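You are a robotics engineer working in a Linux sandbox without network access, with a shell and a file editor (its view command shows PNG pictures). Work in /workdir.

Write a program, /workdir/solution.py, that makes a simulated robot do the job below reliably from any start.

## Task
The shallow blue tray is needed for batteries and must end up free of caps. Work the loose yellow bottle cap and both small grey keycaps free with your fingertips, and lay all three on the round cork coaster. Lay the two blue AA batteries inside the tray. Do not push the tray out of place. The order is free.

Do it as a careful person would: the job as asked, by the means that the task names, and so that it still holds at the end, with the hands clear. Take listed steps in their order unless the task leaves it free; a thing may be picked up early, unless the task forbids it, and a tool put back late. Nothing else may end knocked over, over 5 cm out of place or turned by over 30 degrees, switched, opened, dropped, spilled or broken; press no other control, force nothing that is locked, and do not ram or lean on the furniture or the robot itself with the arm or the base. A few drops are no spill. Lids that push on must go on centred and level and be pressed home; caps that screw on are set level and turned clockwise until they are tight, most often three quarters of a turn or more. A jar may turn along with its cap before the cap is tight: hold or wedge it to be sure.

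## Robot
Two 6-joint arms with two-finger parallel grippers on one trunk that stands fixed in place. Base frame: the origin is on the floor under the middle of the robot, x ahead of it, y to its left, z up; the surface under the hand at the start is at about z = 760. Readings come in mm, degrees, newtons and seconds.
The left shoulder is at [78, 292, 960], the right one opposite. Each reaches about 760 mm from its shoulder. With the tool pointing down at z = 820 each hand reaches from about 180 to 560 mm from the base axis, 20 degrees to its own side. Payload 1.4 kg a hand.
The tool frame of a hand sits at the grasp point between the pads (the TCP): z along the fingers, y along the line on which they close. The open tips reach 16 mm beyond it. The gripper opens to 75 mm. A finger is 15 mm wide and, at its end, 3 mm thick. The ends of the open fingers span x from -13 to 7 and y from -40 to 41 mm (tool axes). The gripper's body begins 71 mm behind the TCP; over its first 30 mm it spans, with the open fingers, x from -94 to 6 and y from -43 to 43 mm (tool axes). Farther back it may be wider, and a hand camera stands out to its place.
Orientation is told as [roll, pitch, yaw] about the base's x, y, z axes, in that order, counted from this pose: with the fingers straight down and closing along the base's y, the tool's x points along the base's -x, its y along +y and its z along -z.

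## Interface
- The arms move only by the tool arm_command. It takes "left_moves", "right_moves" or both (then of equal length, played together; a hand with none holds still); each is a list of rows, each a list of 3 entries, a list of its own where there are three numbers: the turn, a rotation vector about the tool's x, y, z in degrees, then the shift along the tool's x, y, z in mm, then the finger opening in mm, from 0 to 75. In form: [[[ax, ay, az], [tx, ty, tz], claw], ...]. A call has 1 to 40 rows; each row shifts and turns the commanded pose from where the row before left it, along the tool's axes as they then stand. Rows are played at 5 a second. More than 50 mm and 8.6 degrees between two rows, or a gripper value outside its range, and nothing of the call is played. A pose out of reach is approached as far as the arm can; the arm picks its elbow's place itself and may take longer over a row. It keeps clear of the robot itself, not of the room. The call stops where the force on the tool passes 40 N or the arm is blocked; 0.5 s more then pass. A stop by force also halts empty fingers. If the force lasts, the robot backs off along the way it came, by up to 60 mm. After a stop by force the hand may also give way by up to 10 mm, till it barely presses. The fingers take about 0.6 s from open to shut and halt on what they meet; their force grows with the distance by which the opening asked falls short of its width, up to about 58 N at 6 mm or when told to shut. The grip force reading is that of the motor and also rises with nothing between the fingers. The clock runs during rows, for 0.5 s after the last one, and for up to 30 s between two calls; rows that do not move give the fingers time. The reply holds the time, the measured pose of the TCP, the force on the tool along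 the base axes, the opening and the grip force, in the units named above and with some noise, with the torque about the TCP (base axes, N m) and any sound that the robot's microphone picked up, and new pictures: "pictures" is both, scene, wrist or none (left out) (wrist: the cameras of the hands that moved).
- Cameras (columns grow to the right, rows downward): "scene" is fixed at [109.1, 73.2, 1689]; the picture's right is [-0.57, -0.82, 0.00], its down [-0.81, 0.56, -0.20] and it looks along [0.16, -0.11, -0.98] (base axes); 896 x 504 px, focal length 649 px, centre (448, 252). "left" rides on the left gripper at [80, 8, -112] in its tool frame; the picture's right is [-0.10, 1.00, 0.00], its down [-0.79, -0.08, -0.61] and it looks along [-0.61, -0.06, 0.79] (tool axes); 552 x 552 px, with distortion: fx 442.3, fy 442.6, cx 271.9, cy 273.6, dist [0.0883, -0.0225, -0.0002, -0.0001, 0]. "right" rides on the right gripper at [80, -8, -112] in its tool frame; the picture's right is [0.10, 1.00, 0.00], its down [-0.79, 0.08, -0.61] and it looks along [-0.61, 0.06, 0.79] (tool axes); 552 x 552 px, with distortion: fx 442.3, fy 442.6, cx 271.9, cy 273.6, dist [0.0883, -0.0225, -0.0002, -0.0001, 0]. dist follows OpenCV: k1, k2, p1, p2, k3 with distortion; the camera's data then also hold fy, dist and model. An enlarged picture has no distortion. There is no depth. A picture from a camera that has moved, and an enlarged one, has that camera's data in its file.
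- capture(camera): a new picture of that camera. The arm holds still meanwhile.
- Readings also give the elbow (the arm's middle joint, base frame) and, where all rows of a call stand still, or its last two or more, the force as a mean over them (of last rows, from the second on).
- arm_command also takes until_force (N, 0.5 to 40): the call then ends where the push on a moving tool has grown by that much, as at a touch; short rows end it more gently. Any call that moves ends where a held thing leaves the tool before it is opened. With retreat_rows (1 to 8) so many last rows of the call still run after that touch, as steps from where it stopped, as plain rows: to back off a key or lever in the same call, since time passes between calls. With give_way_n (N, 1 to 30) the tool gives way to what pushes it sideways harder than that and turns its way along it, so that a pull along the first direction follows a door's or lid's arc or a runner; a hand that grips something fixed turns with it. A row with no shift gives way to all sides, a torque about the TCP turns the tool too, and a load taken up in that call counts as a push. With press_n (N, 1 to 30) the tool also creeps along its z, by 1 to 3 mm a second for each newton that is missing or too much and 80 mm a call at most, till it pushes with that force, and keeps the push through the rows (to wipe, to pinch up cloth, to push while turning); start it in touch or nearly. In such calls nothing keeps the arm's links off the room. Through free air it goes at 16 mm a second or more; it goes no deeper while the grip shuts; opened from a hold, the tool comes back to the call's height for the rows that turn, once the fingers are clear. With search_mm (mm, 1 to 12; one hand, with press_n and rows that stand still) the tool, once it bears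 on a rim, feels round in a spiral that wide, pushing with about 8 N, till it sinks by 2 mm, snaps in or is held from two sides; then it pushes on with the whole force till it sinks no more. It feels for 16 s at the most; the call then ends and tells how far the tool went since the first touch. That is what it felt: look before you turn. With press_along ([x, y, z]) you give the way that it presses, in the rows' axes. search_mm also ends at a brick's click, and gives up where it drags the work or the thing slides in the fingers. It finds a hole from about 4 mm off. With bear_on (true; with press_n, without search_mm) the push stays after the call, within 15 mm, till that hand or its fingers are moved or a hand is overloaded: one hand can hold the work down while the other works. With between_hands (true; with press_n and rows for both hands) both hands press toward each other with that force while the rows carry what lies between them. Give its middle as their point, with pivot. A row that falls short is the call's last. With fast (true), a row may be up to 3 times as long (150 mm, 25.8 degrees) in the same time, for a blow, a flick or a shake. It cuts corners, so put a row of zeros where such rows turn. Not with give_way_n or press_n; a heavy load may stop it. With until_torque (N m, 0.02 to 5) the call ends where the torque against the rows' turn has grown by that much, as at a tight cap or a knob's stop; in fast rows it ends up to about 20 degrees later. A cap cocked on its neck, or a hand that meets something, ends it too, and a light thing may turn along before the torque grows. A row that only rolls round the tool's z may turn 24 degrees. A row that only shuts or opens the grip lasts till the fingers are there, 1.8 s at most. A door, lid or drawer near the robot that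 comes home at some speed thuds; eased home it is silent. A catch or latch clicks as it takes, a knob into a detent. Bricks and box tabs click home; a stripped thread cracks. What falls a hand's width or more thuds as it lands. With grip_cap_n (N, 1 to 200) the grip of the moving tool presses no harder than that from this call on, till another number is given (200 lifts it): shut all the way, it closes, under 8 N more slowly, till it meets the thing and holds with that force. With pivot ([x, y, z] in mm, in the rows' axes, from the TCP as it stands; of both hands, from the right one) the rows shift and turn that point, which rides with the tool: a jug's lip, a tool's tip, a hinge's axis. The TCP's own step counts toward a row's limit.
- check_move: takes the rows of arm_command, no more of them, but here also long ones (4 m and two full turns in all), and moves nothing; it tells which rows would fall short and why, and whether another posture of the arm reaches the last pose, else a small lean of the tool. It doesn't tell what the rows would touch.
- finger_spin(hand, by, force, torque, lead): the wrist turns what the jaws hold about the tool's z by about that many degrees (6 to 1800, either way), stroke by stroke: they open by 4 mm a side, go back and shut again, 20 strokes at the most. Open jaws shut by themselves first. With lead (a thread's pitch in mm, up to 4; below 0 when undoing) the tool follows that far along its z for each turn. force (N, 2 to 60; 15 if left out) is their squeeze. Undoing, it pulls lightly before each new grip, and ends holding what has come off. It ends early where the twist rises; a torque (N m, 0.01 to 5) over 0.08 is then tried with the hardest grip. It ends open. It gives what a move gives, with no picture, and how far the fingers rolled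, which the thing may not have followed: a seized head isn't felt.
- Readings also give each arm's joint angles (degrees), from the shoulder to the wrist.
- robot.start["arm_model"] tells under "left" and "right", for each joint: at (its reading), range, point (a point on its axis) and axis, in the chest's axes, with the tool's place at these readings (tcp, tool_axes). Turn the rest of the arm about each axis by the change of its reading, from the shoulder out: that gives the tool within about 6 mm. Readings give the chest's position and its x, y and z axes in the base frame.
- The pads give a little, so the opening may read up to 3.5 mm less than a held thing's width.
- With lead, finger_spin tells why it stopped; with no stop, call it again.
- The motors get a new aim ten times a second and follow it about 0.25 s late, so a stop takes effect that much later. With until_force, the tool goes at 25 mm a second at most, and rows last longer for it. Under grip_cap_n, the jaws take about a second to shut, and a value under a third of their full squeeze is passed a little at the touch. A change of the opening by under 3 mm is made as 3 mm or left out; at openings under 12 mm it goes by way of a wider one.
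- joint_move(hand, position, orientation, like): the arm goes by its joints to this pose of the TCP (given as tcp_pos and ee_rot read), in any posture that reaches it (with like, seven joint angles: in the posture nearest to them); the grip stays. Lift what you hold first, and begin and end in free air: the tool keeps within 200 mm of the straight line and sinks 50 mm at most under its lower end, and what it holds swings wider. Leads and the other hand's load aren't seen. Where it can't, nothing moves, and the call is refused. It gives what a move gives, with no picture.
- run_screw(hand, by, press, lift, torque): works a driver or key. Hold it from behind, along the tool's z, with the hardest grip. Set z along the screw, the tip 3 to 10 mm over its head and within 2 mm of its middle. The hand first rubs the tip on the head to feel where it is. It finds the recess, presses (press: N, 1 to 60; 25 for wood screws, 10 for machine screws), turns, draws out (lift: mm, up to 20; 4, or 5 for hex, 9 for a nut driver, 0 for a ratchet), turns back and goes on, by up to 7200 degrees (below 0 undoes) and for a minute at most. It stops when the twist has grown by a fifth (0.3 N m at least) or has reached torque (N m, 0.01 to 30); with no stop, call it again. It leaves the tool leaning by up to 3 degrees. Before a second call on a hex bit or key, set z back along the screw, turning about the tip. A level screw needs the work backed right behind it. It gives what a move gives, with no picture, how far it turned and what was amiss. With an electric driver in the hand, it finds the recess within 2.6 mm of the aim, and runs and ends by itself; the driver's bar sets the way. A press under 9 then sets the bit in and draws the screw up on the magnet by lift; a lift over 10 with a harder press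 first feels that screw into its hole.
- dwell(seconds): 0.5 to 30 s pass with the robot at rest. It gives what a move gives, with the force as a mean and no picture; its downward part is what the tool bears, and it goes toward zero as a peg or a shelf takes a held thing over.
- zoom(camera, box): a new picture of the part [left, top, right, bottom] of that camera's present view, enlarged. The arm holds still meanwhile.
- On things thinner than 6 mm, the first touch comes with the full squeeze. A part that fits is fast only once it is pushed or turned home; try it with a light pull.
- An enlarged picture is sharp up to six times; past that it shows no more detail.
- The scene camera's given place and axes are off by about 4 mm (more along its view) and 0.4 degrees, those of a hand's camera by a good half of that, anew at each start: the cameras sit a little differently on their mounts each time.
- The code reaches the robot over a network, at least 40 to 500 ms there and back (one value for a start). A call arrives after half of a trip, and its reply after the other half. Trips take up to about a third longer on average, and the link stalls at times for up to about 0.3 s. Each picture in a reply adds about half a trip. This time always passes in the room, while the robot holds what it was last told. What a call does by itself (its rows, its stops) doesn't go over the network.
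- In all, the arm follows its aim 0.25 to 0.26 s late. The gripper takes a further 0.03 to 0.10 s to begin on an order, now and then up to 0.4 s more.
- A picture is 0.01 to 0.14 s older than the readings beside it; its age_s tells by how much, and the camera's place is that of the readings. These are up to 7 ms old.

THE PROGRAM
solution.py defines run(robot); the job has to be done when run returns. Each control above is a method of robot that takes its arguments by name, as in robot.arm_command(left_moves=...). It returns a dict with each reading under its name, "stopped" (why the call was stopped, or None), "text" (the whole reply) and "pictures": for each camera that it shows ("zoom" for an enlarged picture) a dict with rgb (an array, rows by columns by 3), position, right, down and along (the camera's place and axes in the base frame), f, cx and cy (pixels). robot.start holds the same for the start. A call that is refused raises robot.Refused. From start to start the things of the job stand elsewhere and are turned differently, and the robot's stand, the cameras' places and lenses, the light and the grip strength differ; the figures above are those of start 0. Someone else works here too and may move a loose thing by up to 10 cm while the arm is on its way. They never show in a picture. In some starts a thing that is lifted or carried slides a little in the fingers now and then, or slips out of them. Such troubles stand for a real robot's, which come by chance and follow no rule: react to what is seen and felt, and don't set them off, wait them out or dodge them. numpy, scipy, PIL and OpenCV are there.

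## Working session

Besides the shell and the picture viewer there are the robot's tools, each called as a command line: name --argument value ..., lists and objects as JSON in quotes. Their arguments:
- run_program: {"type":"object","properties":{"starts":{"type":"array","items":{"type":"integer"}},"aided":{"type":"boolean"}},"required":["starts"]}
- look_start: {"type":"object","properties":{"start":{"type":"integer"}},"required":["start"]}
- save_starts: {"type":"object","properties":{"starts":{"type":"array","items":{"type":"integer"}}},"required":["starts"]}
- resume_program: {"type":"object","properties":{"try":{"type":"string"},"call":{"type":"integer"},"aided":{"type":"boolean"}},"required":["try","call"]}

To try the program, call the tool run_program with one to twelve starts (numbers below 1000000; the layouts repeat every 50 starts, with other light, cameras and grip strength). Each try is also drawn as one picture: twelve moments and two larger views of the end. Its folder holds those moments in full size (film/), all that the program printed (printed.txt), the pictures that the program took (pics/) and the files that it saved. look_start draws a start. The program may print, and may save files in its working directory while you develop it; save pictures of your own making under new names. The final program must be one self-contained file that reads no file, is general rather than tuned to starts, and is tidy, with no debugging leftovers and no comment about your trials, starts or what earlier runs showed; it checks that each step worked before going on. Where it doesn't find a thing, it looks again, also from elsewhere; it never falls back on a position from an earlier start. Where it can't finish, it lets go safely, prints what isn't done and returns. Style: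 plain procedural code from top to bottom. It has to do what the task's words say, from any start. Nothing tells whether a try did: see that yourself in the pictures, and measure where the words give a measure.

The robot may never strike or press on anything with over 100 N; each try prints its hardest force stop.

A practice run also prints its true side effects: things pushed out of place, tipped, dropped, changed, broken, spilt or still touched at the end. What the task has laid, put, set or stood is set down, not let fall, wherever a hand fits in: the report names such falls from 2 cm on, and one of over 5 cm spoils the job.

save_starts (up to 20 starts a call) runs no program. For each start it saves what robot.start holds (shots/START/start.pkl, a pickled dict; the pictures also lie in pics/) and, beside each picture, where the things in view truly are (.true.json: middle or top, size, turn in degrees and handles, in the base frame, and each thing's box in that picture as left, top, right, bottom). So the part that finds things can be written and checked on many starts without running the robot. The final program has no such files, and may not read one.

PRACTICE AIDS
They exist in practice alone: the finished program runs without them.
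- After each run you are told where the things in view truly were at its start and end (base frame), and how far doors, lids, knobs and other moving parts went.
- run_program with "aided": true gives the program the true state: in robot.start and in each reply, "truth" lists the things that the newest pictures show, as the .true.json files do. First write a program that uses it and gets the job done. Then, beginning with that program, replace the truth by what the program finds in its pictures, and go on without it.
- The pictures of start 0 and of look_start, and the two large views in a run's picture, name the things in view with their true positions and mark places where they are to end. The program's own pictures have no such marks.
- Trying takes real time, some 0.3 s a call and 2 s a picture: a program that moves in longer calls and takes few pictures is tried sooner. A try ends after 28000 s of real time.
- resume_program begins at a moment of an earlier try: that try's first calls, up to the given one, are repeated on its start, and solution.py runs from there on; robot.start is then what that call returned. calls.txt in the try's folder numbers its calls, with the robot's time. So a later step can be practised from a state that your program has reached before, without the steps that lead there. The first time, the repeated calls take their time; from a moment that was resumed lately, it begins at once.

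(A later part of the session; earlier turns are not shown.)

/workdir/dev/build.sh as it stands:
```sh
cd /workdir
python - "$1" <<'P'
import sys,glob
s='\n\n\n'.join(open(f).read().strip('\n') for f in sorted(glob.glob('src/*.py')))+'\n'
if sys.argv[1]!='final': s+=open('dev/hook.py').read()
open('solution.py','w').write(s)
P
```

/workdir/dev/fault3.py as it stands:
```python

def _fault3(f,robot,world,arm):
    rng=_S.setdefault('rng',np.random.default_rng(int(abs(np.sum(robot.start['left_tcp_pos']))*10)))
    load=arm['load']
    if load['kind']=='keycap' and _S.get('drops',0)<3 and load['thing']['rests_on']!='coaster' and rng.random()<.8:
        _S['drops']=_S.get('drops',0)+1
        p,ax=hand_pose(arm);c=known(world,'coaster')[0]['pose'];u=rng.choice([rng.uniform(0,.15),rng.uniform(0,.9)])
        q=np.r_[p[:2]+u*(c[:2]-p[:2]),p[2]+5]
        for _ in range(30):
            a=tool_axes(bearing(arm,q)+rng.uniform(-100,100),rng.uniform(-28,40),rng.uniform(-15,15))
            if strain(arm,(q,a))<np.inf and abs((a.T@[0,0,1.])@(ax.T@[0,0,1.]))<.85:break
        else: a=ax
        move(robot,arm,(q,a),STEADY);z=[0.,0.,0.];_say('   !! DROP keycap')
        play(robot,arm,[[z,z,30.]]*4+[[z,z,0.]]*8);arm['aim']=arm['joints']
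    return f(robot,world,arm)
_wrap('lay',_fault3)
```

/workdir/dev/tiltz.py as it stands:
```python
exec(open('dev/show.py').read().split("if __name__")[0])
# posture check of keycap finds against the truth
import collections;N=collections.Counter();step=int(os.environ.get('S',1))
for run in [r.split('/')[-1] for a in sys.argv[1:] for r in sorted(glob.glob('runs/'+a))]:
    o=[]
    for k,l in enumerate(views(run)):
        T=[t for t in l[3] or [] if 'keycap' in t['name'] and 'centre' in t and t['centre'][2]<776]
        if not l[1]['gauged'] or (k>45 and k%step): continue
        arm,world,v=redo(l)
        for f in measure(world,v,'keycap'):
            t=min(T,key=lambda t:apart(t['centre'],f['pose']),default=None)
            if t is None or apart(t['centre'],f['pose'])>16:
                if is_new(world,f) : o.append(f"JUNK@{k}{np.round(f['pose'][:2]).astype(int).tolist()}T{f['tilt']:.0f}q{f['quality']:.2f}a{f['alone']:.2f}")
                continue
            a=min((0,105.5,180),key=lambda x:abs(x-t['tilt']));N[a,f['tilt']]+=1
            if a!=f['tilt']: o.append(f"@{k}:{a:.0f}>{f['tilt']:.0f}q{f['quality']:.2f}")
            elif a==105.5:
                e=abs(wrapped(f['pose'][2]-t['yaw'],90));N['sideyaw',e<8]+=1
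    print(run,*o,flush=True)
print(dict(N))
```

View /workdir/dev/v.png

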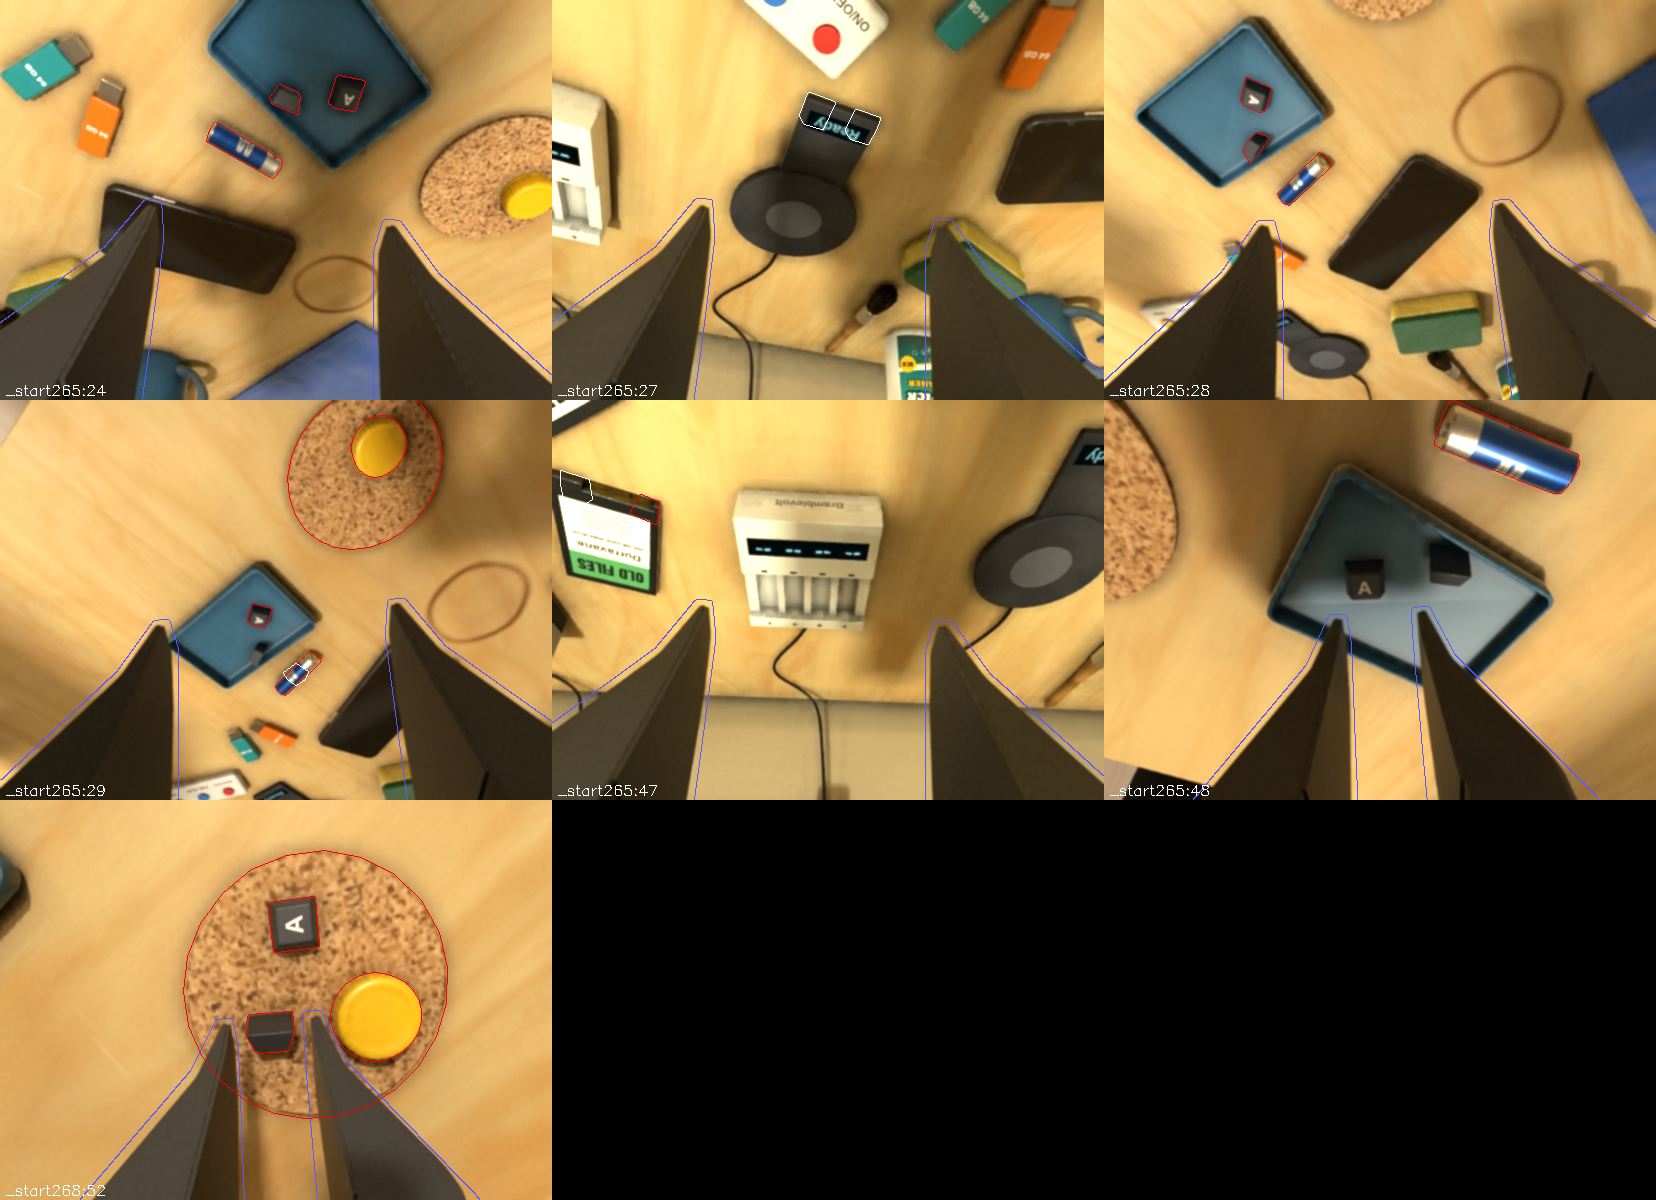

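```bash
cd /workdir && bash dev/build.sh dev; cat dev/fault3.py >> solution.py
```

```text
(no output)
```

run_program --starts '[265,266,268,270,271]' --aided true

```text
start 265: the program ran to its end; ended at 573 s after 287 calls; force stops 0; side effects: none; picture: runs/035_start265/film.png
truly, at the start (base frame, mm): lid middle [400.0, -25.0, 770.0], turned 180.0 degrees; coaster middle [369.0, 148.0, 763.0], turned 173.0 degrees; spare w keycap middle [415.0, 28.0, 768.0], turned 180.0 degrees; spare a keycap middle [385.0, 28.0, 768.0], turned 180.0 degrees; alkaline battery middle [471.0, 4.0, 767.0], turned -78.0 degrees; battery tray top [400.0, 0.0, 763.0], turned 180.0 degrees; alkaline battery middle [403.0, -228.0, 767.0], turned 12.0 degrees; battery tray middle [400.0, 0.0, 767.0], turned 180.0 degrees; teal memory stick middle [514.0, -110.0, 764.0], turned -108.0 degrees; remote dim key middle [532.0, -238.0, 771.0], slid to -0.0 (shut 0.0, open 2.0); remote colour key middle [545.0, -207.0, 771.0], slid to -0.0 (shut 0.0, open 2.0); light strip remote middle [540.0, -205.0, 765.0], turned 180.0 degrees; orange memory stick middle [522.0, -73.0, 764.0], turned -76.0 degrees; remote power key middle [557.0, -176.0, 771.0], slid to -0.0 (shut 0.0, open 2.0); mobile phone middle [565.0, 37.0, 764.0], turned -156.0 degrees
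truly, at the end (base frame, mm): lid middle [360.0, 166.0, 772.0], turned -117.0 degrees; coaster middle [369.0, 148.0, 763.0], turned 173.0 degrees; spare w keycap middle [397.0, 154.0, 770.0], turned 113.0 degrees; spare a keycap middle [358.0, 130.0, 770.0], turned 137.0 degrees; alkaline battery middle [400.0, 26.0, 771.0], turned 180.0 degrees; battery tray top [400.0, 4.0, 763.0], turned 180.0 degrees; alkaline battery middle [399.0, -16.0, 771.0], turned 0.0 degrees; remote dim key middle [532.0, -238.0, 771.0], slid to -0.0 (shut 0.0, open 2.0); light strip remote middle [540.0, -205.0, 765.0], turned 180.0 degrees; remote colour key middle [545.0, -207.0, 771.0], slid to -0.0 (shut 0.0, open 2.0); battery tray middle [400.0, 4.0, 767.0], turned 180.0 degrees; remote power key middle [557.0, -176.0, 771.0], slid to -0.0 (shut 0.0, open 2.0); teal memory stick middle [514.0, -110.0, 764.0], turned -108.0 degrees; spare drive middle [559.0, -493.0, 763.0], turned 22.0 degrees; orange memory stick middle [522.0, -73.0, 764.0], turned -76.0 degrees
truly, parts that move: remote dim key slides from 0 (shut) to 2 (open) mm: -0 at the start, -0 to -0 on the way, -0 at the end; remote colour key slides from 0 (shut) to 2 (open) mm: -0 at the start, -0 to -0 on the way, -0 at the end; remote power key slides from 0 (shut) to 2 (open) mm: -0 at the start, -0 to -0 on the way, -0 at the end
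Done.

start 266: the program ran to its end; ended at 560 s after 320 calls; force stops 0; side effects: none; picture: runs/035_start266/film.png
truly, at the start (base frame, mm): lid middle [450.0, -25.0, 770.0], turned 180.0 degrees; coaster middle [399.0, 240.0, 763.0], turned -156.0 degrees; spare w keycap middle [465.0, 28.0, 768.0], turned 180.0 degrees; spare a keycap middle [435.0, 28.0, 768.0], turned 180.0 degrees; alkaline battery middle [374.0, -100.0, 767.0], turned 114.0 degrees; battery tray top [450.0, 0.0, 763.0], turned 180.0 degrees; alkaline battery middle [318.0, -117.0, 767.0], turned -53.0 degrees; battery tray middle [450.0, 0.0, 767.0], turned 180.0 degrees; teal memory stick middle [564.0, -110.0, 764.0], turned -108.0 degrees; orange memory stick middle [572.0, -73.0, 764.0], turned -76.0 degrees; light strip remote middle [590.0, -205.0, 765.0], turned 180.0 degrees; remote dim key middle [582.0, -238.0, 771.0], slid to -0.0 (shut 0.0, open 2.0); remote colour key middle [595.0, -207.0, 771.0], slid to -0.0 (shut 0.0, open 2.0); remote power key middle [607.0, -177.0, 771.0], slid to -0.0 (shut 0.0, open 2.0); mobile phone middle [615.0, 37.0, 764.0], turned -156.0 degrees; wireless charging pad middle [722.0, -150.0, 764.0], turned 180.0 degrees
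truly, at the end (base frame, mm): lid middle [389.0, 261.0, 772.0], turned -89.0 degrees; coaster middle [399.0, 240.0, 763.0], turned -156.0 degrees; spare w keycap middle [420.0, 240.0, 770.0], turned -122.0 degrees; spare a keycap middle [383.0, 218.0, 770.0], turned 73.0 degrees; alkaline battery middle [450.0, 25.0, 771.0], turned 180.0 degrees; battery tray top [449.0, 3.0, 763.0], turned -180.0 degrees; alkaline battery middle [451.0, -16.0, 771.0], turned -1.0 degrees; remote dim key middle [582.0, -238.0, 771.0], slid to -0.0 (shut 0.0, open 2.0); light strip remote middle [590.0, -205.0, 765.0], turned 180.0 degrees; remote colour key middle [595.0, -207.0, 771.0], slid to -0.0 (shut 0.0, open 2.0); battery tray middle [449.0, 3.0, 767.0], turned -180.0 degrees; teal memory stick middle [564.0, -110.0, 764.0], turned -108.0 degrees
truly, parts that move: remote dim key slides from 0 (shut) to 2 (open) mm: -0 at the start, -0 to -0 on the way, -0 at the end; remote colour key slides from 0 (shut) to 2 (open) mm: -0 at the start, -0 to -0 on the way, -0 at the end; remote power key slides from 0 (shut) to 2 (open) mm: -0 at the start, -0 to -0 on the way, -0 at the end
Done.

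start 268: the program ran to its end; ended at 592 s after 327 calls; force stops 0; side effects: none; picture: runs/035_start268/film.png
truly, at the start (base frame, mm): lid middle [400.0, -75.0, 770.0], turned 180.0 degrees; coaster middle [311.0, 106.0, 763.0], turned 152.0 degrees; spare w keycap middle [415.0, -22.0, 768.0], turned 180.0 degrees; spare a keycap middle [385.0, -22.0, 768.0], turned 180.0 degrees; alkaline battery middle [401.0, -302.0, 767.0], turned 101.0 degrees; battery tray top [400.0, -50.0, 763.0], turned 180.0 degrees; alkaline battery middle [230.0, -234.0, 767.0], turned -50.0 degrees; battery tray middle [400.0, -50.0, 767.0], turned 180.0 degrees; mobile phone middle [565.0, -13.0, 764.0], turned -156.0 degrees; orange memory stick middle [522.0, -123.0, 764.0], turned -76.0 degrees; teal memory stick middle [514.0, -160.0, 764.0], turned -108.0 degrees; remote dim key middle [532.0, -288.0, 771.0], slid to -0.0 (shut 0.0, open 2.0); remote colour key middle [545.0, -257.0, 771.0], slid to -0.0 (shut 0.0, open 2.0); light strip remote middle [540.0, -255.0, 765.0], turned 180.0 degrees; remote power key middle [557.0, -226.0, 771.0], slid to -0.0 (shut 0.0, open 2.0); sponge middle [700.0, -45.0, 776.0]
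truly, at the end (base frame, mm): lid middle [299.0, 130.0, 772.0], turned -117.0 degrees; coaster middle [312.0, 106.0, 763.0], turned 152.0 degrees; spare w keycap middle [301.0, 84.0, 770.0], turned -7.0 degrees; spare a keycap middle [334.0, 105.0, 770.0], turned 124.0 degrees; alkaline battery middle [401.0, -23.0, 771.0], turned 180.0 degrees; battery tray top [400.0, -48.0, 763.0], turned 179.0 degrees; alkaline battery middle [398.0, -67.0, 771.0], turned 0.0 degrees; remote dim key middle [532.0, -288.0, 771.0], slid to -0.0 (shut 0.0, open 2.0); battery tray middle [400.0, -48.0, 767.0], turned 179.0 degrees; light strip remote middle [540.0, -255.0, 765.0], turned 180.0 degrees; remote colour key middle [545.0, -257.0, 771.0], slid to -0.0 (shut 0.0, open 2.0); teal memory stick middle [514.0, -160.0, 764.0], turned -108.0 degrees; remote power key middle [557.0, -226.0, 771.0], slid to -0.0 (shut 0.0, open 2.0); orange memory stick middle [522.0, -123.0, 764.0], turned -76.0 degrees
truly, parts that move: remote dim key slides from 0 (shut) to 2 (open) mm: -0 at the start, -0 to -0 on the way, -0 at the end; remote colour key slides from 0 (shut) to 2 (open) mm: -0 at the start, -0 to -0 on the way, -0 at the end; remote power key slides from 0 (shut) to 2 (open) mm: -0 at the start, -0 to -0 on the way, -0 at the end
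Done.

start 270: the program ran to its end; ended at 447 s after 341 calls; force stops 0; side effects: none; picture: runs/035_start270/film.png
truly, at the start (base frame, mm): lid middle [400.0, -25.0, 770.0], turned 180.0 degrees; coaster middle [363.0, 226.0, 763.0], turned -78.0 degrees; spare w keycap middle [415.0, 28.0, 768.0], turned 180.0 degrees; spare a keycap middle [385.0, 28.0, 768.0], turned 180.0 degrees; alkaline battery middle [300.0, -76.0, 767.0], turned 66.0 degrees; battery tray top [400.0, 0.0, 763.0], turned 180.0 degrees; alkaline battery middle [221.0, -71.0, 767.0], turned -82.0 degrees; battery tray middle [400.0, 0.0, 767.0], turned 180.0 degrees; mobile phone middle [565.0, 37.0, 764.0], turned -156.0 degrees; teal memory stick middle [514.0, -110.0, 764.0], turned -108.0 degrees; orange memory stick middle [522.0, -73.0, 764.0], turned -76.0 degrees; remote dim key middle [532.0, -238.0, 771.0], slid to -0.0 (shut 0.0, open 2.0); light strip remote middle [540.0, -205.0, 765.0], turned 180.0 degrees; remote colour key middle [545.0, -207.0, 771.0], slid to -0.0 (shut 0.0, open 2.0); remote power key middle [557.0, -176.0, 771.0], slid to -0.0 (shut 0.0, open 2.0); microfibre cloth middle [643.0, 345.0, 763.0], its own corners [[749.0, 480.0, 763.0], [511.0, 451.0, 763.0], [536.0, 210.0, 764.0], [779.0, 238.0, 764.0]], 100% lying open
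truly, at the end (base frame, mm): lid middle [352.0, 245.0, 772.0], turned -110.0 degrees; coaster middle [363.0, 226.0, 763.0], turned -78.0 degrees; spare w keycap middle [389.0, 223.0, 770.0], turned 52.0 degrees; spare a keycap middle [353.0, 207.0, 770.0], turned 122.0 degrees; alkaline battery middle [399.0, 22.0, 771.0], turned 0.0 degrees; battery tray top [398.0, 0.0, 763.0], turned -180.0 degrees; alkaline battery middle [399.0, -23.0, 771.0], turned -180.0 degrees; remote dim key middle [532.0, -238.0, 771.0], slid to -0.0 (shut 0.0, open 2.0); light strip remote middle [540.0, -205.0, 765.0], turned 180.0 degrees; remote colour key middle [545.0, -207.0, 771.0], slid to -0.0 (shut 0.0, open 2.0); battery tray middle [398.0, 0.0, 767.0], turned -180.0 degrees; remote power key middle [557.0, -176.0, 771.0], slid to -0.0 (shut 0.0, open 2.0); teal memory stick middle [514.0, -110.0, 764.0], turned -108.0 degrees; orange memory stick middle [522.0, -73.0, 764.0], turned -76.0 degrees
truly, parts that move: remote dim key slides from 0 (shut) to 2 (open) mm: -0 at the start, -0 to -0 on the way, -0 at the end; remote colour key slides from 0 (shut) to 2 (open) mm: -0 at the start, -0 to -0 on the way, -0 at the end; remote power key slides from 0 (shut) to 2 (open) mm: -0 at the start, -0 to -0 on the way, -0 at the end
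Done.

start 271: the program ran to its end; ended at 408 s after 208 calls; force stops 0; side effects: none; picture: runs/035_start271/film.png
truly, at the start (base frame, mm): lid middle [450.0, 25.0, 770.0], turned -180.0 degrees; coaster middle [466.0, 252.0, 763.0], turned -87.0 degrees; spare w keycap middle [465.0, 78.0, 768.0], turned -180.0 degrees; spare a keycap middle [435.0, 78.0, 768.0], turned -180.0 degrees; alkaline battery middle [374.0, -119.0, 767.0], turned -59.0 degrees; battery tray top [450.0, 50.0, 763.0], turned -180.0 degrees; alkaline battery middle [482.0, -121.0, 767.0], turned 73.0 degrees; battery tray middle [450.0, 50.0, 767.0], turned -180.0 degrees; teal memory stick middle [564.0, -60.0, 764.0], turned -108.0 degrees; orange memory stick middle [572.0, -22.0, 764.0], turned -76.0 degrees; remote dim key middle [582.0, -187.0, 771.0], slid to -0.0 (shut 0.0, open 2.0); light strip remote middle [590.0, -155.0, 765.0], turned -180.0 degrees; remote colour key middle [595.0, -157.0, 771.0], slid to -0.0 (shut 0.0, open 2.0); remote power key middle [607.0, -126.0, 771.0], slid to -0.0 (shut 0.0, open 2.0); mobile phone middle [615.0, 87.0, 764.0], turned -156.0 degrees; wireless charging pad middle [722.0, -100.0, 764.0], turned -180.0 degrees
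truly, at the end (base frame, mm): lid middle [477.0, 269.0, 772.0], turned -96.0 degrees; coaster middle [466.0, 253.0, 763.0], turned -88.0 degrees; spare w keycap middle [441.0, 254.0, 770.0], turned 131.0 degrees; spare a keycap middle [460.0, 234.0, 770.0], turned -4.0 degrees; alkaline battery middle [453.0, 76.0, 771.0], turned 0.0 degrees; battery tray top [450.0, 50.0, 763.0], turned 180.0 degrees; alkaline battery middle [451.0, 27.0, 771.0], turned 1.0 degrees; battery tray middle [450.0, 50.0, 767.0], turned 180.0 degrees; remote dim key middle [582.0, -187.0, 771.0], slid to -0.0 (shut 0.0, open 2.0); light strip remote middle [590.0, -155.0, 765.0], turned -180.0 degrees; remote colour key middle [595.0, -157.0, 771.0], slid to -0.0 (shut 0.0, open 2.0)
truly, parts that move: remote dim key slides from 0 (shut) to 2 (open) mm: -0 at the start, -0 to -0 on the way, -0 at the end; remote colour key slides from 0 (shut) to 2 (open) mm: -0 at the start, -0 to -0 on the way, -0 at the end; remote power key slides from 0 (shut) to 2 (open) mm: -0 at the start, -0 to -0 on the way, -0 at the end
Done.
```

```bash
cd /workdir && export OMP_NUM_THREADS=1 OPENBLAS_NUM_THREADS=1; python dev/sm.py '035*' | sed 's/STOP@\([0-9]*\)(DROP keycap)/D/g' | cut -c1-1000
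```

```text
035:265 V59 | capl5 g31.1/12.3 r31.1/17.3 i | keyl19 g15.0/9.0 D LAYX@16 | keyl5 g15.0/9.3 D LAYX@19 | keyl-28R X@23 i | keyl40R r54.9/27.8 g17.1/8.1 D LAYX@26 | keyl40R r47.9/30.7 g17.1/5.5 r17.1/9.8 i | keyl-28R r50.0/25.2 g17.1/3.3 r17.1/8.7 i | batr19 g13.6/-0.8 r13.6/9.3 i | batr5 g13.6/-2.1 r13.6/8.4 i | keyl40R X@46 | keyl5 X@47 i i | keyl40R r52.1/29.3 g17.1/11.2 r17.1/10.6 i | keyl-28R r53.9/30.0 g17.1/9.5 r16.4/8.5 i i i tray@30[0, 4, 0] 
    w k: @0[415,28,768,0] @17[383,-8,768,180] @19[413,-12,768,180] @27[458,-37,764,180] @36[394,146,773,106] @57[397,154,770,0] 
    a k: @0[385,28,768,0] @20[405,39,768,180] @32[355,124,773,106] @53[358,130,770,0]
035:266 V61 | capl19 g30.7/11.4 r30.7/16.5 i | keyl5 g16.4/5.6 D LAYX@14 i | keyl19 g16.6/5.6 D LAYX@17 | keyl5 X@19 i | keyl12 X@23 i | keyl5 g16.4/6.1 D LAYX@26 | keyl-28R X@30 i | keyl-28R r55.1/21.2 g16.9/1.4 r16.9/10.2 i | keyl5 r55.1/24.2 g17.2/-0.1 r17.2/9.2 i | batr19 g13.5/-0.1 r13.5/6.0 i | batr5 g13.8/-1.2 r13.8/9.4 i | keyl40R r49.9/28.9 g16.9/10.4 r16.9/8.3 i | keyl40R r54.6/30.1 g17.2/10.5 r17.2/12.9 i | keyl40R r54.1/30.4 g17.2/11.8 r17.2/10.3 i i tray@27[-1, 2, 0] 
    w k: @0[465,28,768,0] @18[494,80,764,180] @35[422,239,773,106] @52[420,240,770,0] 
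    a k: @0[435,28,768,0] @15[436,43,768,0] @27[425,113,767,106] @39[386,212,770,180] @56[386,217,773,106] @60[383,218,770,0]
035:268 V54 | capl19 g30.9/9.4 r30.9/13.4 i | keyl5 g16.8/5.2 D LAYX@16 Lkey | keyl19 g15.3/7.4 D LAYX@20 Lkey | keyl-28R X@24 i | keyl-28R r55.0/26.0 g17.0/0.5 D LAYX@27 i Lkey | keyl40R r47.7/22.8 g17.2/0.9 r17.0/11.5 i | keyl5 g16.8/1.5 r16.8/9.9 i | batr5 g13.7/-3.4 r13.7/10.3 i | batr5 g13.7/-2.1 r13.7/7.8 i | keyl40R r55.0/29.1 g17.0/9.0 r17.0/9.1 i i i tray@17[0, 2, -1] 
    w k: @0[415,-22,768,0] @21[351,28,764,0] @26[295,18,764,0] @40[301,84,770,0] 
    a k: @0[385,-22,768,0] @17[391,37,767,106] @28[383,20,764,180] @36[333,105,773,106] @52[334,105,770,0]
035:270 V49 | capl5 g30.9/12.1 r30.9/14.4 i | keyl5 g15.1/8.4 D LAYX@15 Lkey | keyl19 g14.8/8.3 r25.0/8.4 g15.6/6.9 D LAYX@19 | keyl40R r48.4/26.2 g17.2/8.4 D LAYX@22 | keyl-28R r54.1/31.9 g17.2/7.0 r17.2/10.1 i i | keyl5 g16.4/6.3 r16.4/10.5 i | batr5 X@34 i | batr5 g13.8/1.2 r13.8/5.9 i | batr19r15 g13.5/2.1 r13.5/9.8 i | keyl40R r54.6/29.8 g17.2/11.2 r17.2/10.8 i i 
    w k: @0[415,28,768,0] @16[414,-3,768,0] @20[406,-30,768,180] @27[388,225,773,106] @48[389,223,770,0] 
    a k: @0[385,28,768,0] @16[381,25,768,180] @23[407,-6,768,0] @33[353,207,770,0]
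035:271 V39 | capl5 g31.0/10.9 r31.0/12.6 i | keyl19 g16.2/6.5 D LAYX@14 | keyl5 g15.1/8.9 D LAYX@17 | keyl5 g15.8/7.5 D LAYX@20 | keyl5 g13.3/6.0 r25.2/6.9 g13.3/6.1 r13.3/13.1 i | keyl12 g15.5/7.6 r15.5/9.6 i | batr26 g13.7/-0.5 r13.7/10.7 i | batr19 g13.7/-1.8 r13.7/7.8 i i 
    w k: @0[465,78,768,0] @15[452,41,768,0] @21[455,52,768,0] @29[441,254,770,0] 
    a k: @0[435,78,768,0] @18[446,193,764,0] @25[460,234,770,0]
```

```bash
cd /workdir && export OMP_NUM_THREADS=1 OPENBLAS_NUM_THREADS=1; cp -r src dev/src_backup_tilt; bash dev/build.sh dev; time timeout 560 python dev/tiltz.py '027*' '028*' '025*' 2>&1 | grep -v "start[0-9]*$" | cut -c1-300
```

```text
027_start228 JUNK@5[485, 31]T0q0.94a1.00 JUNK@31[333, 85]T0q0.75a1.00 JUNK@36[333, 85]T0q0.72a1.00
028_start237 JUNK@6[475, 52]T180q0.64a0.57
028_start239 JUNK@6[413, -3]T180q0.70a0.51
028_start250 JUNK@6[476, 53]T180q0.66a0.60
025_start216 JUNK@11[477, -22]T180q0.61a0.81
{(0, 0.0): 441}
real	3m42.666s
user	3m41.208s
sys	0m1.267s
```

run_program --starts '[272,273,274,275,276,277,278,279]' --aided true

```text
start 272: the program ran to its end; ended at 287 s after 189 calls; force stops 0; side effects: none; picture: runs/036_start272/film.png
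truly, at the start (base frame, mm): lid middle [450.0, 25.0, 770.0], turned 180.0 degrees; coaster middle [363.0, 294.0, 763.0], turned 129.0 degrees; spare w keycap middle [465.0, 78.0, 768.0], turned 180.0 degrees; spare a keycap middle [435.0, 78.0, 768.0], turned 180.0 degrees; alkaline battery middle [478.0, -152.0, 767.0], turned -38.0 degrees; battery tray top [450.0, 50.0, 763.0], turned 180.0 degrees; alkaline battery middle [267.0, -67.0, 767.0], turned -142.0 degrees; battery tray middle [450.0, 50.0, 767.0], turned 180.0 degrees; mobile phone middle [615.0, 87.0, 764.0], turned -156.0 degrees; orange memory stick middle [572.0, -23.0, 764.0], turned -76.0 degrees; teal memory stick middle [564.0, -60.0, 764.0], turned -108.0 degrees; remote dim key middle [582.0, -188.0, 771.0], slid to -0.0 (shut 0.0, open 2.0); light strip remote middle [590.0, -155.0, 765.0], turned 180.0 degrees; remote colour key middle [595.0, -157.0, 771.0], slid to -0.0 (shut 0.0, open 2.0); remote power key middle [607.0, -127.0, 771.0], slid to -0.0 (shut 0.0, open 2.0); microfibre cloth middle [693.0, 395.0, 763.0], its own corners [[799.0, 530.0, 763.0], [561.0, 501.0, 763.0], [586.0, 260.0, 764.0], [829.0, 288.0, 764.0]], 100% lying open
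truly, at the end (base frame, mm): lid middle [351.0, 316.0, 772.0], turned -91.0 degrees; coaster middle [363.0, 294.0, 763.0], turned 129.0 degrees; spare w keycap middle [351.0, 275.0, 770.0], turned 178.0 degrees; spare a keycap middle [385.0, 297.0, 770.0], turned 180.0 degrees; alkaline battery middle [449.0, 74.0, 771.0], turned 0.0 degrees; battery tray top [450.0, 50.0, 763.0], turned 180.0 degrees; alkaline battery middle [450.0, 27.0, 771.0], turned -180.0 degrees; battery tray middle [450.0, 50.0, 767.0], turned 180.0 degrees; remote dim key middle [582.0, -188.0, 771.0], slid to -0.0 (shut 0.0, open 2.0); light strip remote middle [590.0, -155.0, 765.0], turned 180.0 degrees; remote colour key middle [595.0, -157.0, 771.0], slid to -0.0 (shut 0.0, open 2.0)
truly, parts that move: remote dim key slides from 0 (shut) to 2 (open) mm: -0 at the start, -0 to -0 on the way, -0 at the end; remote colour key slides from 0 (shut) to 2 (open) mm: -0 at the start, -0 to -0 on the way, -0 at the end; remote power key slides from 0 (shut) to 2 (open) mm: -0 at the start, -0 to -0 on the way, -0 at the end
Done.

start 273: the program ran to its end; ended at 266 s after 155 calls; force stops 0; side effects: none; picture: runs/036_start273/film.png
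truly, at the start (base frame, mm): lid middle [500.0, -75.0, 770.0], turned 180.0 degrees; coaster middle [355.0, 93.0, 763.0], turned -7.0 degrees; spare w keycap middle [515.0, -22.0, 768.0], turned 180.0 degrees; spare a keycap middle [485.0, -22.0, 768.0], turned 180.0 degrees; alkaline battery middle [545.0, -184.0, 767.0], turned -147.0 degrees; battery tray top [500.0, -50.0, 763.0], turned 180.0 degrees; alkaline battery middle [437.0, -191.0, 767.0], turned 135.0 degrees; battery tray middle [500.0, -50.0, 767.0], turned 180.0 degrees; mobile phone middle [665.0, -13.0, 764.0], turned -156.0 degrees; teal memory stick middle [614.0, -160.0, 764.0], turned -108.0 degrees; remote dim key middle [632.0, -288.0, 771.0], slid to -0.0 (shut 0.0, open 2.0); light strip remote middle [640.0, -255.0, 765.0], turned 180.0 degrees; orange memory stick middle [622.0, -123.0, 764.0], turned -76.0 degrees; remote colour key middle [645.0, -257.0, 771.0], slid to -0.0 (shut 0.0, open 2.0); remote power key middle [657.0, -227.0, 771.0], slid to -0.0 (shut 0.0, open 2.0); microfibre cloth middle [743.0, 295.0, 763.0], its own corners [[849.0, 430.0, 763.0], [611.0, 401.0, 763.0], [636.0, 160.0, 764.0], [879.0, 188.0, 764.0]], 100% lying open
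truly, at the end (base frame, mm): lid middle [341.0, 115.0, 772.0], turned -145.0 degrees; coaster middle [355.0, 93.0, 763.0], turned -7.0 degrees; spare w keycap middle [377.0, 96.0, 770.0], turned 146.0 degrees; spare a keycap middle [344.0, 74.0, 770.0], turned 130.0 degrees; alkaline battery middle [499.0, -33.0, 771.0], turned 180.0 degrees; battery tray top [500.0, -50.0, 763.0], turned 180.0 degrees; alkaline battery middle [497.0, -73.0, 771.0], turned -180.0 degrees; battery tray middle [500.0, -50.0, 767.0], turned 180.0 degrees
truly, parts that move: remote dim key slides from 0 (shut) to 2 (open) mm: -0 at the start, -0 to -0 on the way, -0 at the end; remote colour key slides from 0 (shut) to 2 (open) mm: -0 at the start, -0 to -0 on the way, -0 at the end; remote power key slides from 0 (shut) to 2 (open) mm: -0 at the start, -0 to -0 on the way, -0 at the end
Done.

start 274: the program ran to its end; ended at 321 s after 179 calls; force stops 0; side effects: none; picture: runs/036_start274/film.png
truly, at the start (base frame, mm): lid middle [400.0, 25.0, 770.0], turned 180.0 degrees; coaster middle [346.0, 291.0, 763.0], turned -80.0 degrees; spare w keycap middle [415.0, 78.0, 768.0], turned 180.0 degrees; spare a keycap middle [385.0, 78.0, 768.0], turned 180.0 degrees; alkaline battery middle [409.0, -139.0, 767.0], turned 84.0 degrees; battery tray top [400.0, 50.0, 763.0], turned 180.0 degrees; alkaline battery middle [315.0, -160.0, 767.0], turned 155.0 degrees; remote dim key middle [532.0, -188.0, 771.0], slid to -0.0 (shut 0.0, open 2.0); remote colour key middle [545.0, -157.0, 771.0], slid to -0.0 (shut 0.0, open 2.0); light strip remote middle [540.0, -155.0, 765.0], turned 180.0 degrees; teal memory stick middle [514.0, -60.0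, 764.0], turned -108.0 degrees; battery tray middle [400.0, 50.0, 767.0], turned 180.0 degrees; remote power key middle [557.0, -126.0, 771.0], slid to -0.0 (shut 0.0, open 2.0); orange memory stick middle [522.0, -23.0, 764.0], turned -76.0 degrees; mobile phone middle [565.0, 87.0, 764.0], turned -156.0 degrees; wireless charging pad middle [672.0, -100.0, 764.0], turned 180.0 degrees
truly, at the end (base frame, mm): lid middle [333.0, 311.0, 772.0], turned -91.0 degrees; coaster middle [346.0, 291.0, 763.0], turned -80.0 degrees; spare w keycap middle [367.0, 293.0, 770.0], turned -178.0 degrees; spare a keycap middle [334.0, 272.0, 770.0], turned -178.0 degrees; alkaline battery middle [397.0, 25.0, 771.0], turned 0.0 degrees; battery tray top [400.0, 50.0, 763.0], turned 180.0 degrees; alkaline battery middle [400.0, 72.0, 771.0], turned 180.0 degrees; battery tray middle [400.0, 50.0, 767.0], turned 180.0 degrees; remote dim key middle [532.0, -188.0, 771.0], slid to -0.0 (shut 0.0, open 2.0); remote colour key middle [545.0, -157.0, 771.0], slid to -0.0 (shut 0.0, open 2.0); light strip remote middle [540.0, -155.0, 765.0], turned 180.0 degrees; spare drive middle [559.0, -443.0, 763.0], turned 22.0 degrees; remote power key middle [557.0, -126.0, 771.0], slid to -0.0 (shut 0.0, open 2.0); teal memory stick middle [514.0, -60.0, 764.0], turned -108.0 degrees
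truly, parts that move: remote dim key slides from 0 (shut) to 2 (open) mm: -0 at the start, -0 to -0 on the way, -0 at the end; remote colour key slides from 0 (shut) to 2 (open) mm: -0 at the start, -0 to -0 on the way, -0 at the end; remote power key slides from 0 (shut) to 2 (open) mm: -0 at the start, -0 to -0 on the way, -0 at the end
Done.

start 275: the program ran to its end; ended at 259 s after 181 calls; force stops 0; side effects: none; picture: runs/036_start275/film.png
truly, at the start (base frame, mm): lid middle [450.0, -75.0, 770.0], turned 180.0 degrees; coaster middle [323.0, 122.0, 763.0], turned 99.0 degrees; spare w keycap middle [465.0, -22.0, 768.0], turned 180.0 degrees; spare a keycap middle [435.0, -22.0, 768.0], turned 180.0 degrees; alkaline battery middle [461.0, -195.0, 767.0], turned -51.0 degrees; battery tray top [450.0, -50.0, 763.0], turned 180.0 degrees; alkaline battery middle [384.0, -259.0, 767.0], turned -5.0 degrees; battery tray middle [450.0, -50.0, 767.0], turned 180.0 degrees; teal memory stick middle [564.0, -160.0, 764.0], turned -108.0 degrees; remote dim key middle [582.0, -288.0, 771.0], slid to -0.0 (shut 0.0, open 2.0); light strip remote middle [590.0, -255.0, 765.0], turned 180.0 degrees; remote colour key middle [595.0, -257.0, 771.0], slid to -0.0 (shut 0.0, open 2.0); orange memory stick middle [572.0, -123.0, 764.0], turned -76.0 degrees; remote power key middle [607.0, -227.0, 771.0], slid to -0.0 (shut 0.0, open 2.0); mobile phone middle [615.0, -13.0, 764.0], turned -156.0 degrees
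truly, at the end (base frame, mm): lid middle [312.0, 144.0, 772.0], turned -118.0 degrees; coaster middle [323.0, 122.0, 763.0], turned 99.0 degrees; spare w keycap middle [345.0, 122.0, 770.0], turned 146.0 degrees; spare a keycap middle [313.0, 103.0, 770.0], turned 144.0 degrees; alkaline battery middle [448.0, -72.0, 771.0], turned 0.0 degrees; battery tray top [450.0, -50.0, 763.0], turned 180.0 degrees; alkaline battery middle [449.0, -28.0, 771.0], turned 0.0 degrees; battery tray middle [450.0, -50.0, 767.0], turned 180.0 degrees; remote dim key middle [582.0, -288.0, 771.0], slid to -0.0 (shut 0.0, open 2.0); light strip remote middle [590.0, -255.0, 765.0], turned 180.0 degrees; remote colour key middle [595.0, -257.0, 771.0], slid to -0.0 (shut 0.0, open 2.0); teal memory stick middle [564.0, -160.0, 764.0], turned -108.0 degrees; remote power key middle [607.0, -227.0, 771.0], slid to -0.0 (shut 0.0, open 2.0); orange memory stick middle [572.0, -123.0, 764.0], turned -76.0 degrees
truly, parts that move: remote dim key slides from 0 (shut) to 2 (open) mm: -0 at the start, -0 to -0 on the way, -0 at the end; remote colour key slides from 0 (shut) to 2 (open) mm: -0 at the start, -0 to -0 on the way, -0 at the end; remote power key slides from 0 (shut) to 2 (open) mm: -0 at the start, -0 to -0 on the way, -0 at the end
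Done.

start 276: the program ran to its end; ended at 289 s after 152 calls; force stops 0; side effects: none; picture: runs/036_start276/film.png
truly, at the start (base frame, mm): lid middle [400.0, 25.0, 770.0], turned 180.0 degrees; coaster middle [407.0, 190.0, 763.0], turned 81.0 degrees; spare w keycap middle [415.0, 78.0, 768.0], turned 180.0 degrees; spare a keycap middle [385.0, 78.0, 768.0], turned 180.0 degrees; alkaline battery middle [419.0, -91.0, 767.0], turned 169.0 degrees; battery tray top [400.0, 50.0, 763.0], turned 180.0 degrees; alkaline battery middle [375.0, -205.0, 767.0], turned 39.0 degrees; battery tray middle [400.0, 50.0, 767.0], turned 180.0 degrees; remote dim key middle [532.0, -188.0, 771.0], slid to -0.0 (shut 0.0, open 2.0); teal memory stick middle [514.0, -60.0, 764.0], turned -108.0 degrees; remote colour key middle [545.0, -157.0, 771.0], slid to -0.0 (shut 0.0, open 2.0); light strip remote middle [540.0, -155.0, 765.0], turned 180.0 degrees; remote power key middle [557.0, -126.0, 771.0], slid to -0.0 (shut 0.0, open 2.0); orange memory stick middle [522.0, -23.0, 764.0], turned -76.0 degrees; mobile phone middle [565.0, 87.0, 764.0], turned -156.0 degrees
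truly, at the end (base frame, mm): lid middle [419.0, 208.0, 772.0], turned -107.0 degrees; coaster middle [407.0, 190.0, 763.0], turned 81.0 degrees; spare w keycap middle [384.0, 191.0, 770.0], turned 118.0 degrees; spare a keycap middle [395.0, 170.0, 770.0], turned 162.0 degrees; alkaline battery middle [400.0, 80.0, 771.0], turned 180.0 degrees; battery tray top [400.0, 50.0, 763.0], turned 180.0 degrees; alkaline battery middle [402.0, 30.0, 771.0], turned 0.0 degrees; battery tray middle [400.0, 50.0, 767.0], turned 180.0 degrees; remote dim key middle [532.0, -188.0, 771.0], slid to -0.0 (shut 0.0, open 2.0); remote colour key middle [545.0, -157.0, 771.0], slid to -0.0 (shut 0.0, open 2.0); light strip remote middle [540.0, -155.0, 765.0], turned 180.0 degrees; spare drive middle [559.0, -443.0, 763.0], turned 22.0 degrees; teal memory stick middle [514.0, -60.0, 764.0], turned -108.0 degrees
truly, parts that move: remote dim key slides from 0 (shut) to 2 (open) mm: -0 at the start, -0 to -0 on the way, -0 at the end; remote colour key slides from 0 (shut) to 2 (open) mm: -0 at the start, -0 to -0 on the way, -0 at the end; remote power key slides from 0 (shut) to 2 (open) mm: -0 at the start, -0 to -0 on the way, -0 at the end
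Done.

start 277: the program ran to its end; ended at 319 s after 160 calls; force stops 0; side effects: none; picture: runs/036_start277/film.png
truly, at the start (base frame, mm): lid middle [450.0, -75.0, 770.0], turned 180.0 degrees; coaster middle [391.0, 118.0, 763.0], turned -48.0 degrees; spare w keycap middle [465.0, -22.0, 768.0], turned 180.0 degrees; spare a keycap middle [435.0, -22.0, 768.0], turned 180.0 degrees; alkaline battery middle [487.0, -251.0, 767.0], turned -58.0 degrees; battery tray top [450.0, -50.0, 763.0], turned 180.0 degrees; alkaline battery middle [457.0, -187.0, 767.0], turned -137.0 degrees; battery tray middle [450.0, -50.0, 767.0], turned 180.0 degrees; teal memory stick middle [564.0, -160.0, 764.0], turned -108.0 degrees; orange memory stick middle [572.0, -123.0, 764.0], turned -76.0 degrees; remote dim key middle [582.0, -288.0, 771.0], slid to -0.0 (shut 0.0, open 2.0); light strip remote middle [590.0, -255.0, 765.0], turned 180.0 degrees; remote colour key middle [595.0, -257.0, 771.0], slid to -0.0 (shut 0.0, open 2.0); remote power key middle [607.0, -227.0, 771.0], slid to -0.0 (shut 0.0, open 2.0); mobile phone middle [615.0, -13.0, 764.0], turned -156.0 degrees; wireless charging pad middle [722.0, -200.0, 764.0], turned 180.0 degrees
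truly, at the end (base frame, mm): lid middle [378.0, 139.0, 772.0], turned -120.0 degrees; coaster middle [391.0, 118.0, 763.0], turned -48.0 degrees; spare w keycap middle [382.0, 97.0, 770.0], turned 149.0 degrees; spare a keycap middle [416.0, 116.0, 770.0], turned 148.0 degrees; alkaline battery middle [451.0, -72.0, 771.0], turned 0.0 degrees; battery tray top [450.0, -50.0, 763.0], turned 180.0 degrees; alkaline battery middle [449.0, -30.0, 771.0], turned -179.0 degrees; battery tray middle [450.0, -50.0, 767.0], turned 180.0 degrees; remote dim key middle [582.0, -288.0, 771.0], slid to -0.0 (shut 0.0, open 2.0); light strip remote middle [590.0, -255.0, 765.0], turned 180.0 degrees; remote colour key middle [595.0, -257.0, 771.0], slid to -0.0 (shut 0.0, open 2.0); teal memory stick middle [564.0, -160.0, 764.0], turned -108.0 degrees; remote power key middle [607.0, -227.0, 771.0], slid to -0.0 (shut 0.0, open 2.0)
truly, parts that move: remote dim key slides from 0 (shut) to 2 (open) mm: -0 at the start, -0 to -0 on the way, -0 at the end; remote colour key slides from 0 (shut) to 2 (open) mm: -0 at the start, -0 to -0 on the way, -0 at the end; remote power key slides from 0 (shut) to 2 (open) mm: -0 at the start, -0 to -0 on the way, -0 at the end
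Done.

start 278: the program ran to its end; ended at 296 s after 173 calls; force stops 0; side effects: none; picture: runs/036_start278/film.png
truly, at the start (base frame, mm): lid middle [450.0, -25.0, 770.0], turned 180.0 degrees; coaster middle [324.0, 104.0, 763.0], turned 12.0 degrees; spare w keycap middle [465.0, 28.0, 768.0], turned 180.0 degrees; spare a keycap middle [435.0, 28.0, 768.0], turned 180.0 degrees; alkaline battery middle [485.0, -185.0, 767.0], turned -153.0 degrees; battery tray top [450.0, 0.0, 763.0], turned 180.0 degrees; alkaline battery middle [287.0, -100.0, 767.0], turned 124.0 degrees; battery tray middle [450.0, 0.0, 767.0], turned 180.0 degrees; teal memory stick middle [564.0, -110.0, 764.0], turned -108.0 degrees; orange memory stick middle [572.0, -73.0, 764.0], turned -76.0 degrees; remote dim key middle [582.0, -238.0, 771.0], slid to -0.0 (shut 0.0, open 2.0); light strip remote middle [590.0, -205.0, 765.0], turned 180.0 degrees; remote colour key middle [595.0, -207.0, 771.0], slid to -0.0 (shut 0.0, open 2.0); remote power key middle [607.0, -177.0, 771.0], slid to -0.0 (shut 0.0, open 2.0); mobile phone middle [615.0, 37.0, 764.0], turned -156.0 degrees
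truly, at the end (base frame, mm): lid middle [312.0, 127.0, 772.0], turned -144.0 degrees; coaster middle [324.0, 104.0, 763.0], turned 12.0 degrees; spare w keycap middle [345.0, 107.0, 770.0], turned 145.0 degrees; spare a keycap middle [312.0, 83.0, 770.0], turned 144.0 degrees; alkaline battery middle [450.0, 24.0, 771.0], turned 180.0 degrees; battery tray top [450.0, 0.0, 763.0], turned 180.0 degrees; alkaline battery middle [449.0, -26.0, 771.0], turned 180.0 degrees; remote dim key middle [582.0, -238.0, 771.0], slid to -0.0 (shut 0.0, open 2.0); light strip remote middle [590.0, -205.0, 765.0], turned 180.0 degrees; remote colour key middle [595.0, -207.0, 771.0], slid to -0.0 (shut 0.0, open 2.0); battery tray middle [450.0, 0.0, 767.0], turned 180.0 degrees; teal memory stick middle [564.0, -110.0, 764.0], turned -108.0 degrees; remote power key middle [607.0, -177.0, 771.0], slid to -0.0 (shut 0.0, open 2.0)
truly, parts that move: remote dim key slides from 0 (shut) to 2 (open) mm: -0 at the start, -0 to -0 on the way, -0 at the end; remote colour key slides from 0 (shut) to 2 (open) mm: -0 at the start, -0 to -0 on the way, -0 at the end; remote power key slides from 0 (shut) to 2 (open) mm: -0 at the start, -0 to -0 on the way, -0 at the end
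Done.

start 279: the program ran to its end; ended at 281 s after 167 calls; force stops 0; side effects: none; picture: runs/036_start279/film.png
truly, at the start (base frame, mm): lid middle [500.0, -75.0, 770.0], turned 180.0 degrees; coaster middle [456.0, 154.0, 763.0], turned -37.0 degrees; spare w keycap middle [515.0, -22.0, 768.0], turned 180.0 degrees; spare a keycap middle [485.0, -22.0, 768.0], turned 180.0 degrees; alkaline battery middle [561.0, -295.0, 767.0], turned -51.0 degrees; battery tray top [500.0, -50.0, 763.0], turned 180.0 degrees; alkaline battery middle [323.0, -216.0, 767.0], turned 108.0 degrees; battery tray middle [500.0, -50.0, 767.0], turned 180.0 degrees; mobile phone middle [665.0, -13.0, 764.0], turned -156.0 degrees; orange memory stick middle [622.0, -123.0, 764.0], turned -76.0 degrees; teal memory stick middle [614.0, -160.0, 764.0], turned -108.0 degrees; remote dim key middle [632.0, -288.0, 771.0], slid to -0.0 (shut 0.0, open 2.0); light strip remote middle [640.0, -255.0, 765.0], turned 180.0 degrees; remote colour key middle [645.0, -257.0, 771.0], slid to -0.0 (shut 0.0, open 2.0); remote power key middle [657.0, -227.0, 771.0], slid to -0.0 (shut 0.0, open 2.0)
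truly, at the end (base frame, mm): lid middle [446.0, 175.0, 772.0], turned -130.0 degrees; coaster middle [456.0, 154.0, 763.0], turned -37.0 degrees; spare w keycap middle [442.0, 137.0, 770.0], turned 176.0 degrees; spare a keycap middle [478.0, 156.0, 770.0], turned 158.0 degrees; alkaline battery middle [500.0, -33.0, 771.0], turned 0.0 degrees; battery tray top [500.0, -50.0, 763.0], turned 180.0 degrees; alkaline battery middle [499.0, -69.0, 771.0], turned -180.0 degrees; battery tray middle [500.0, -50.0, 767.0], turned 180.0 degrees
truly, parts that move: remote dim key slides from 0 (shut) to 2 (open) mm: -0 at the start, -0 to -0 on the way, -0 at the end; remote colour key slides from 0 (shut) to 2 (open) mm: -0 at the start, -0 to -0 on the way, -0 at the end; remote power key slides from 0 (shut) to 2 (open) mm: -0 at the start, -0 to -0 on the way, -0 at the end
Done.
```

```bash
cd /workdir && export OMP_NUM_THREADS=1 OPENBLAS_NUM_THREADS=1; python dev/sm.py '036*' | cut -c1-600; grep -c "T1" runs/036*/dev.txt | tr '\n' ' '; grep -h "take keycap" runs/036*/dev.txt | awk '{print $10}' | sort | uniq -c
```

```text
036:272 V32 | capl5 g31.0/11.4 r31.0/14.2 i | keyl5 g15.7/7.0 r15.7/10.4 i | keyl19 g14.8/8.8 r25.2/10.3 g15.7/7.3 r15.7/10.4 i | batr12 g13.6/0.1 r13.6/9.1 i | batr26 g13.3/-0.1 r13.3/6.0 i i
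036:273 V30 | capl33 g31.2/7.4 r31.2/10.5 i i | keyl26 g16.4/5.6 r16.4/10.4 i | keyl33 g16.6/5.8 r16.6/9.3 i | batr19 g13.5/-0.3 r13.5/7.1 i | batr12 g13.8/-1.4 r13.8/5.9 i i
036:274 V31 | capl5 g31.0/7.9 r31.0/10.4 i | keyl19 g15.8/7.5 r15.8/11.6 i | keyl5 g14.1/10.4 r25.1/10.5 g15.0/8.7 r15.0/10.9 i | batr12 g13.7/-0.4 r13.7/5.0 i | batr5 X@26 | batr5 g13.7/-0.8 r13.7/11.0 i i
036:275 V30 | capl26 g31.2/7.3 r31.0/11.4 i | keyl12 g16.8/5.5 r16.8/10.4 i | keyl19 g15.6/7.0 r15.6/10.0 i | batr5 g13.7/0.6 r13.7/7.3 i | batr5 g13.7/-1.3 r13.7/7.7 i i
036:276 V29 | capl5 g31.0/6.0 r31.0/10.5 i | keyl5 g15.0/8.0 r15.0/10.0 i | keyl19 g15.0/7.9 r13.8/12.9 i | batr19 g13.5/0.2 r13.5/9.1 i | batr5 g13.5/-0.9 r13.5/10.6 i i
036:277 V32 i | capl26 g30.9/7.2 r30.9/10.3 i | keyl12 g15.0/8.9 r15.0/13.6 i | keyl19 g15.0/8.6 r15.0/12.1 i | batr5 X@22 | batr5 g13.6/-0.8 r13.6/6.5 i i | batr5 g13.6/-1.6 r13.6/9.2 i i
036:278 V31 | capl19 g31.0/7.0 r31.0/8.4 i | keyl12 g15.2/7.5 r15.2/10.1 i | keyl19 g15.8/6.7 r15.8/9.9 i | batr12 g13.6/-1.4 r13.6/8.3 i | batr5 g13.7/-0.3 r13.7/9.2 i i
036:279 V32 | capl33 g30.9/8.2 r30.9/10.4 i i | keyl26 g15.3/7.9 r15.3/11.8 i | keyl33 g16.2/6.0 r16.2/11.2 i | batr19 g13.6/-1.2 r13.6/6.3 i | batr12 g13.6/-1.6 r13.6/6.0 i i
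runs/036_start272/dev.txt:0 runs/036_start273/dev.txt:0 runs/036_start274/dev.txt:0 runs/036_start275/dev.txt:0 runs/036_start276/dev.txt:0 runs/036_start277/dev.txt:0 runs/036_start278/dev.txt:0 runs/036_start279/dev.txt:0       1 22.0
      4 24.0
     11 25.0
```

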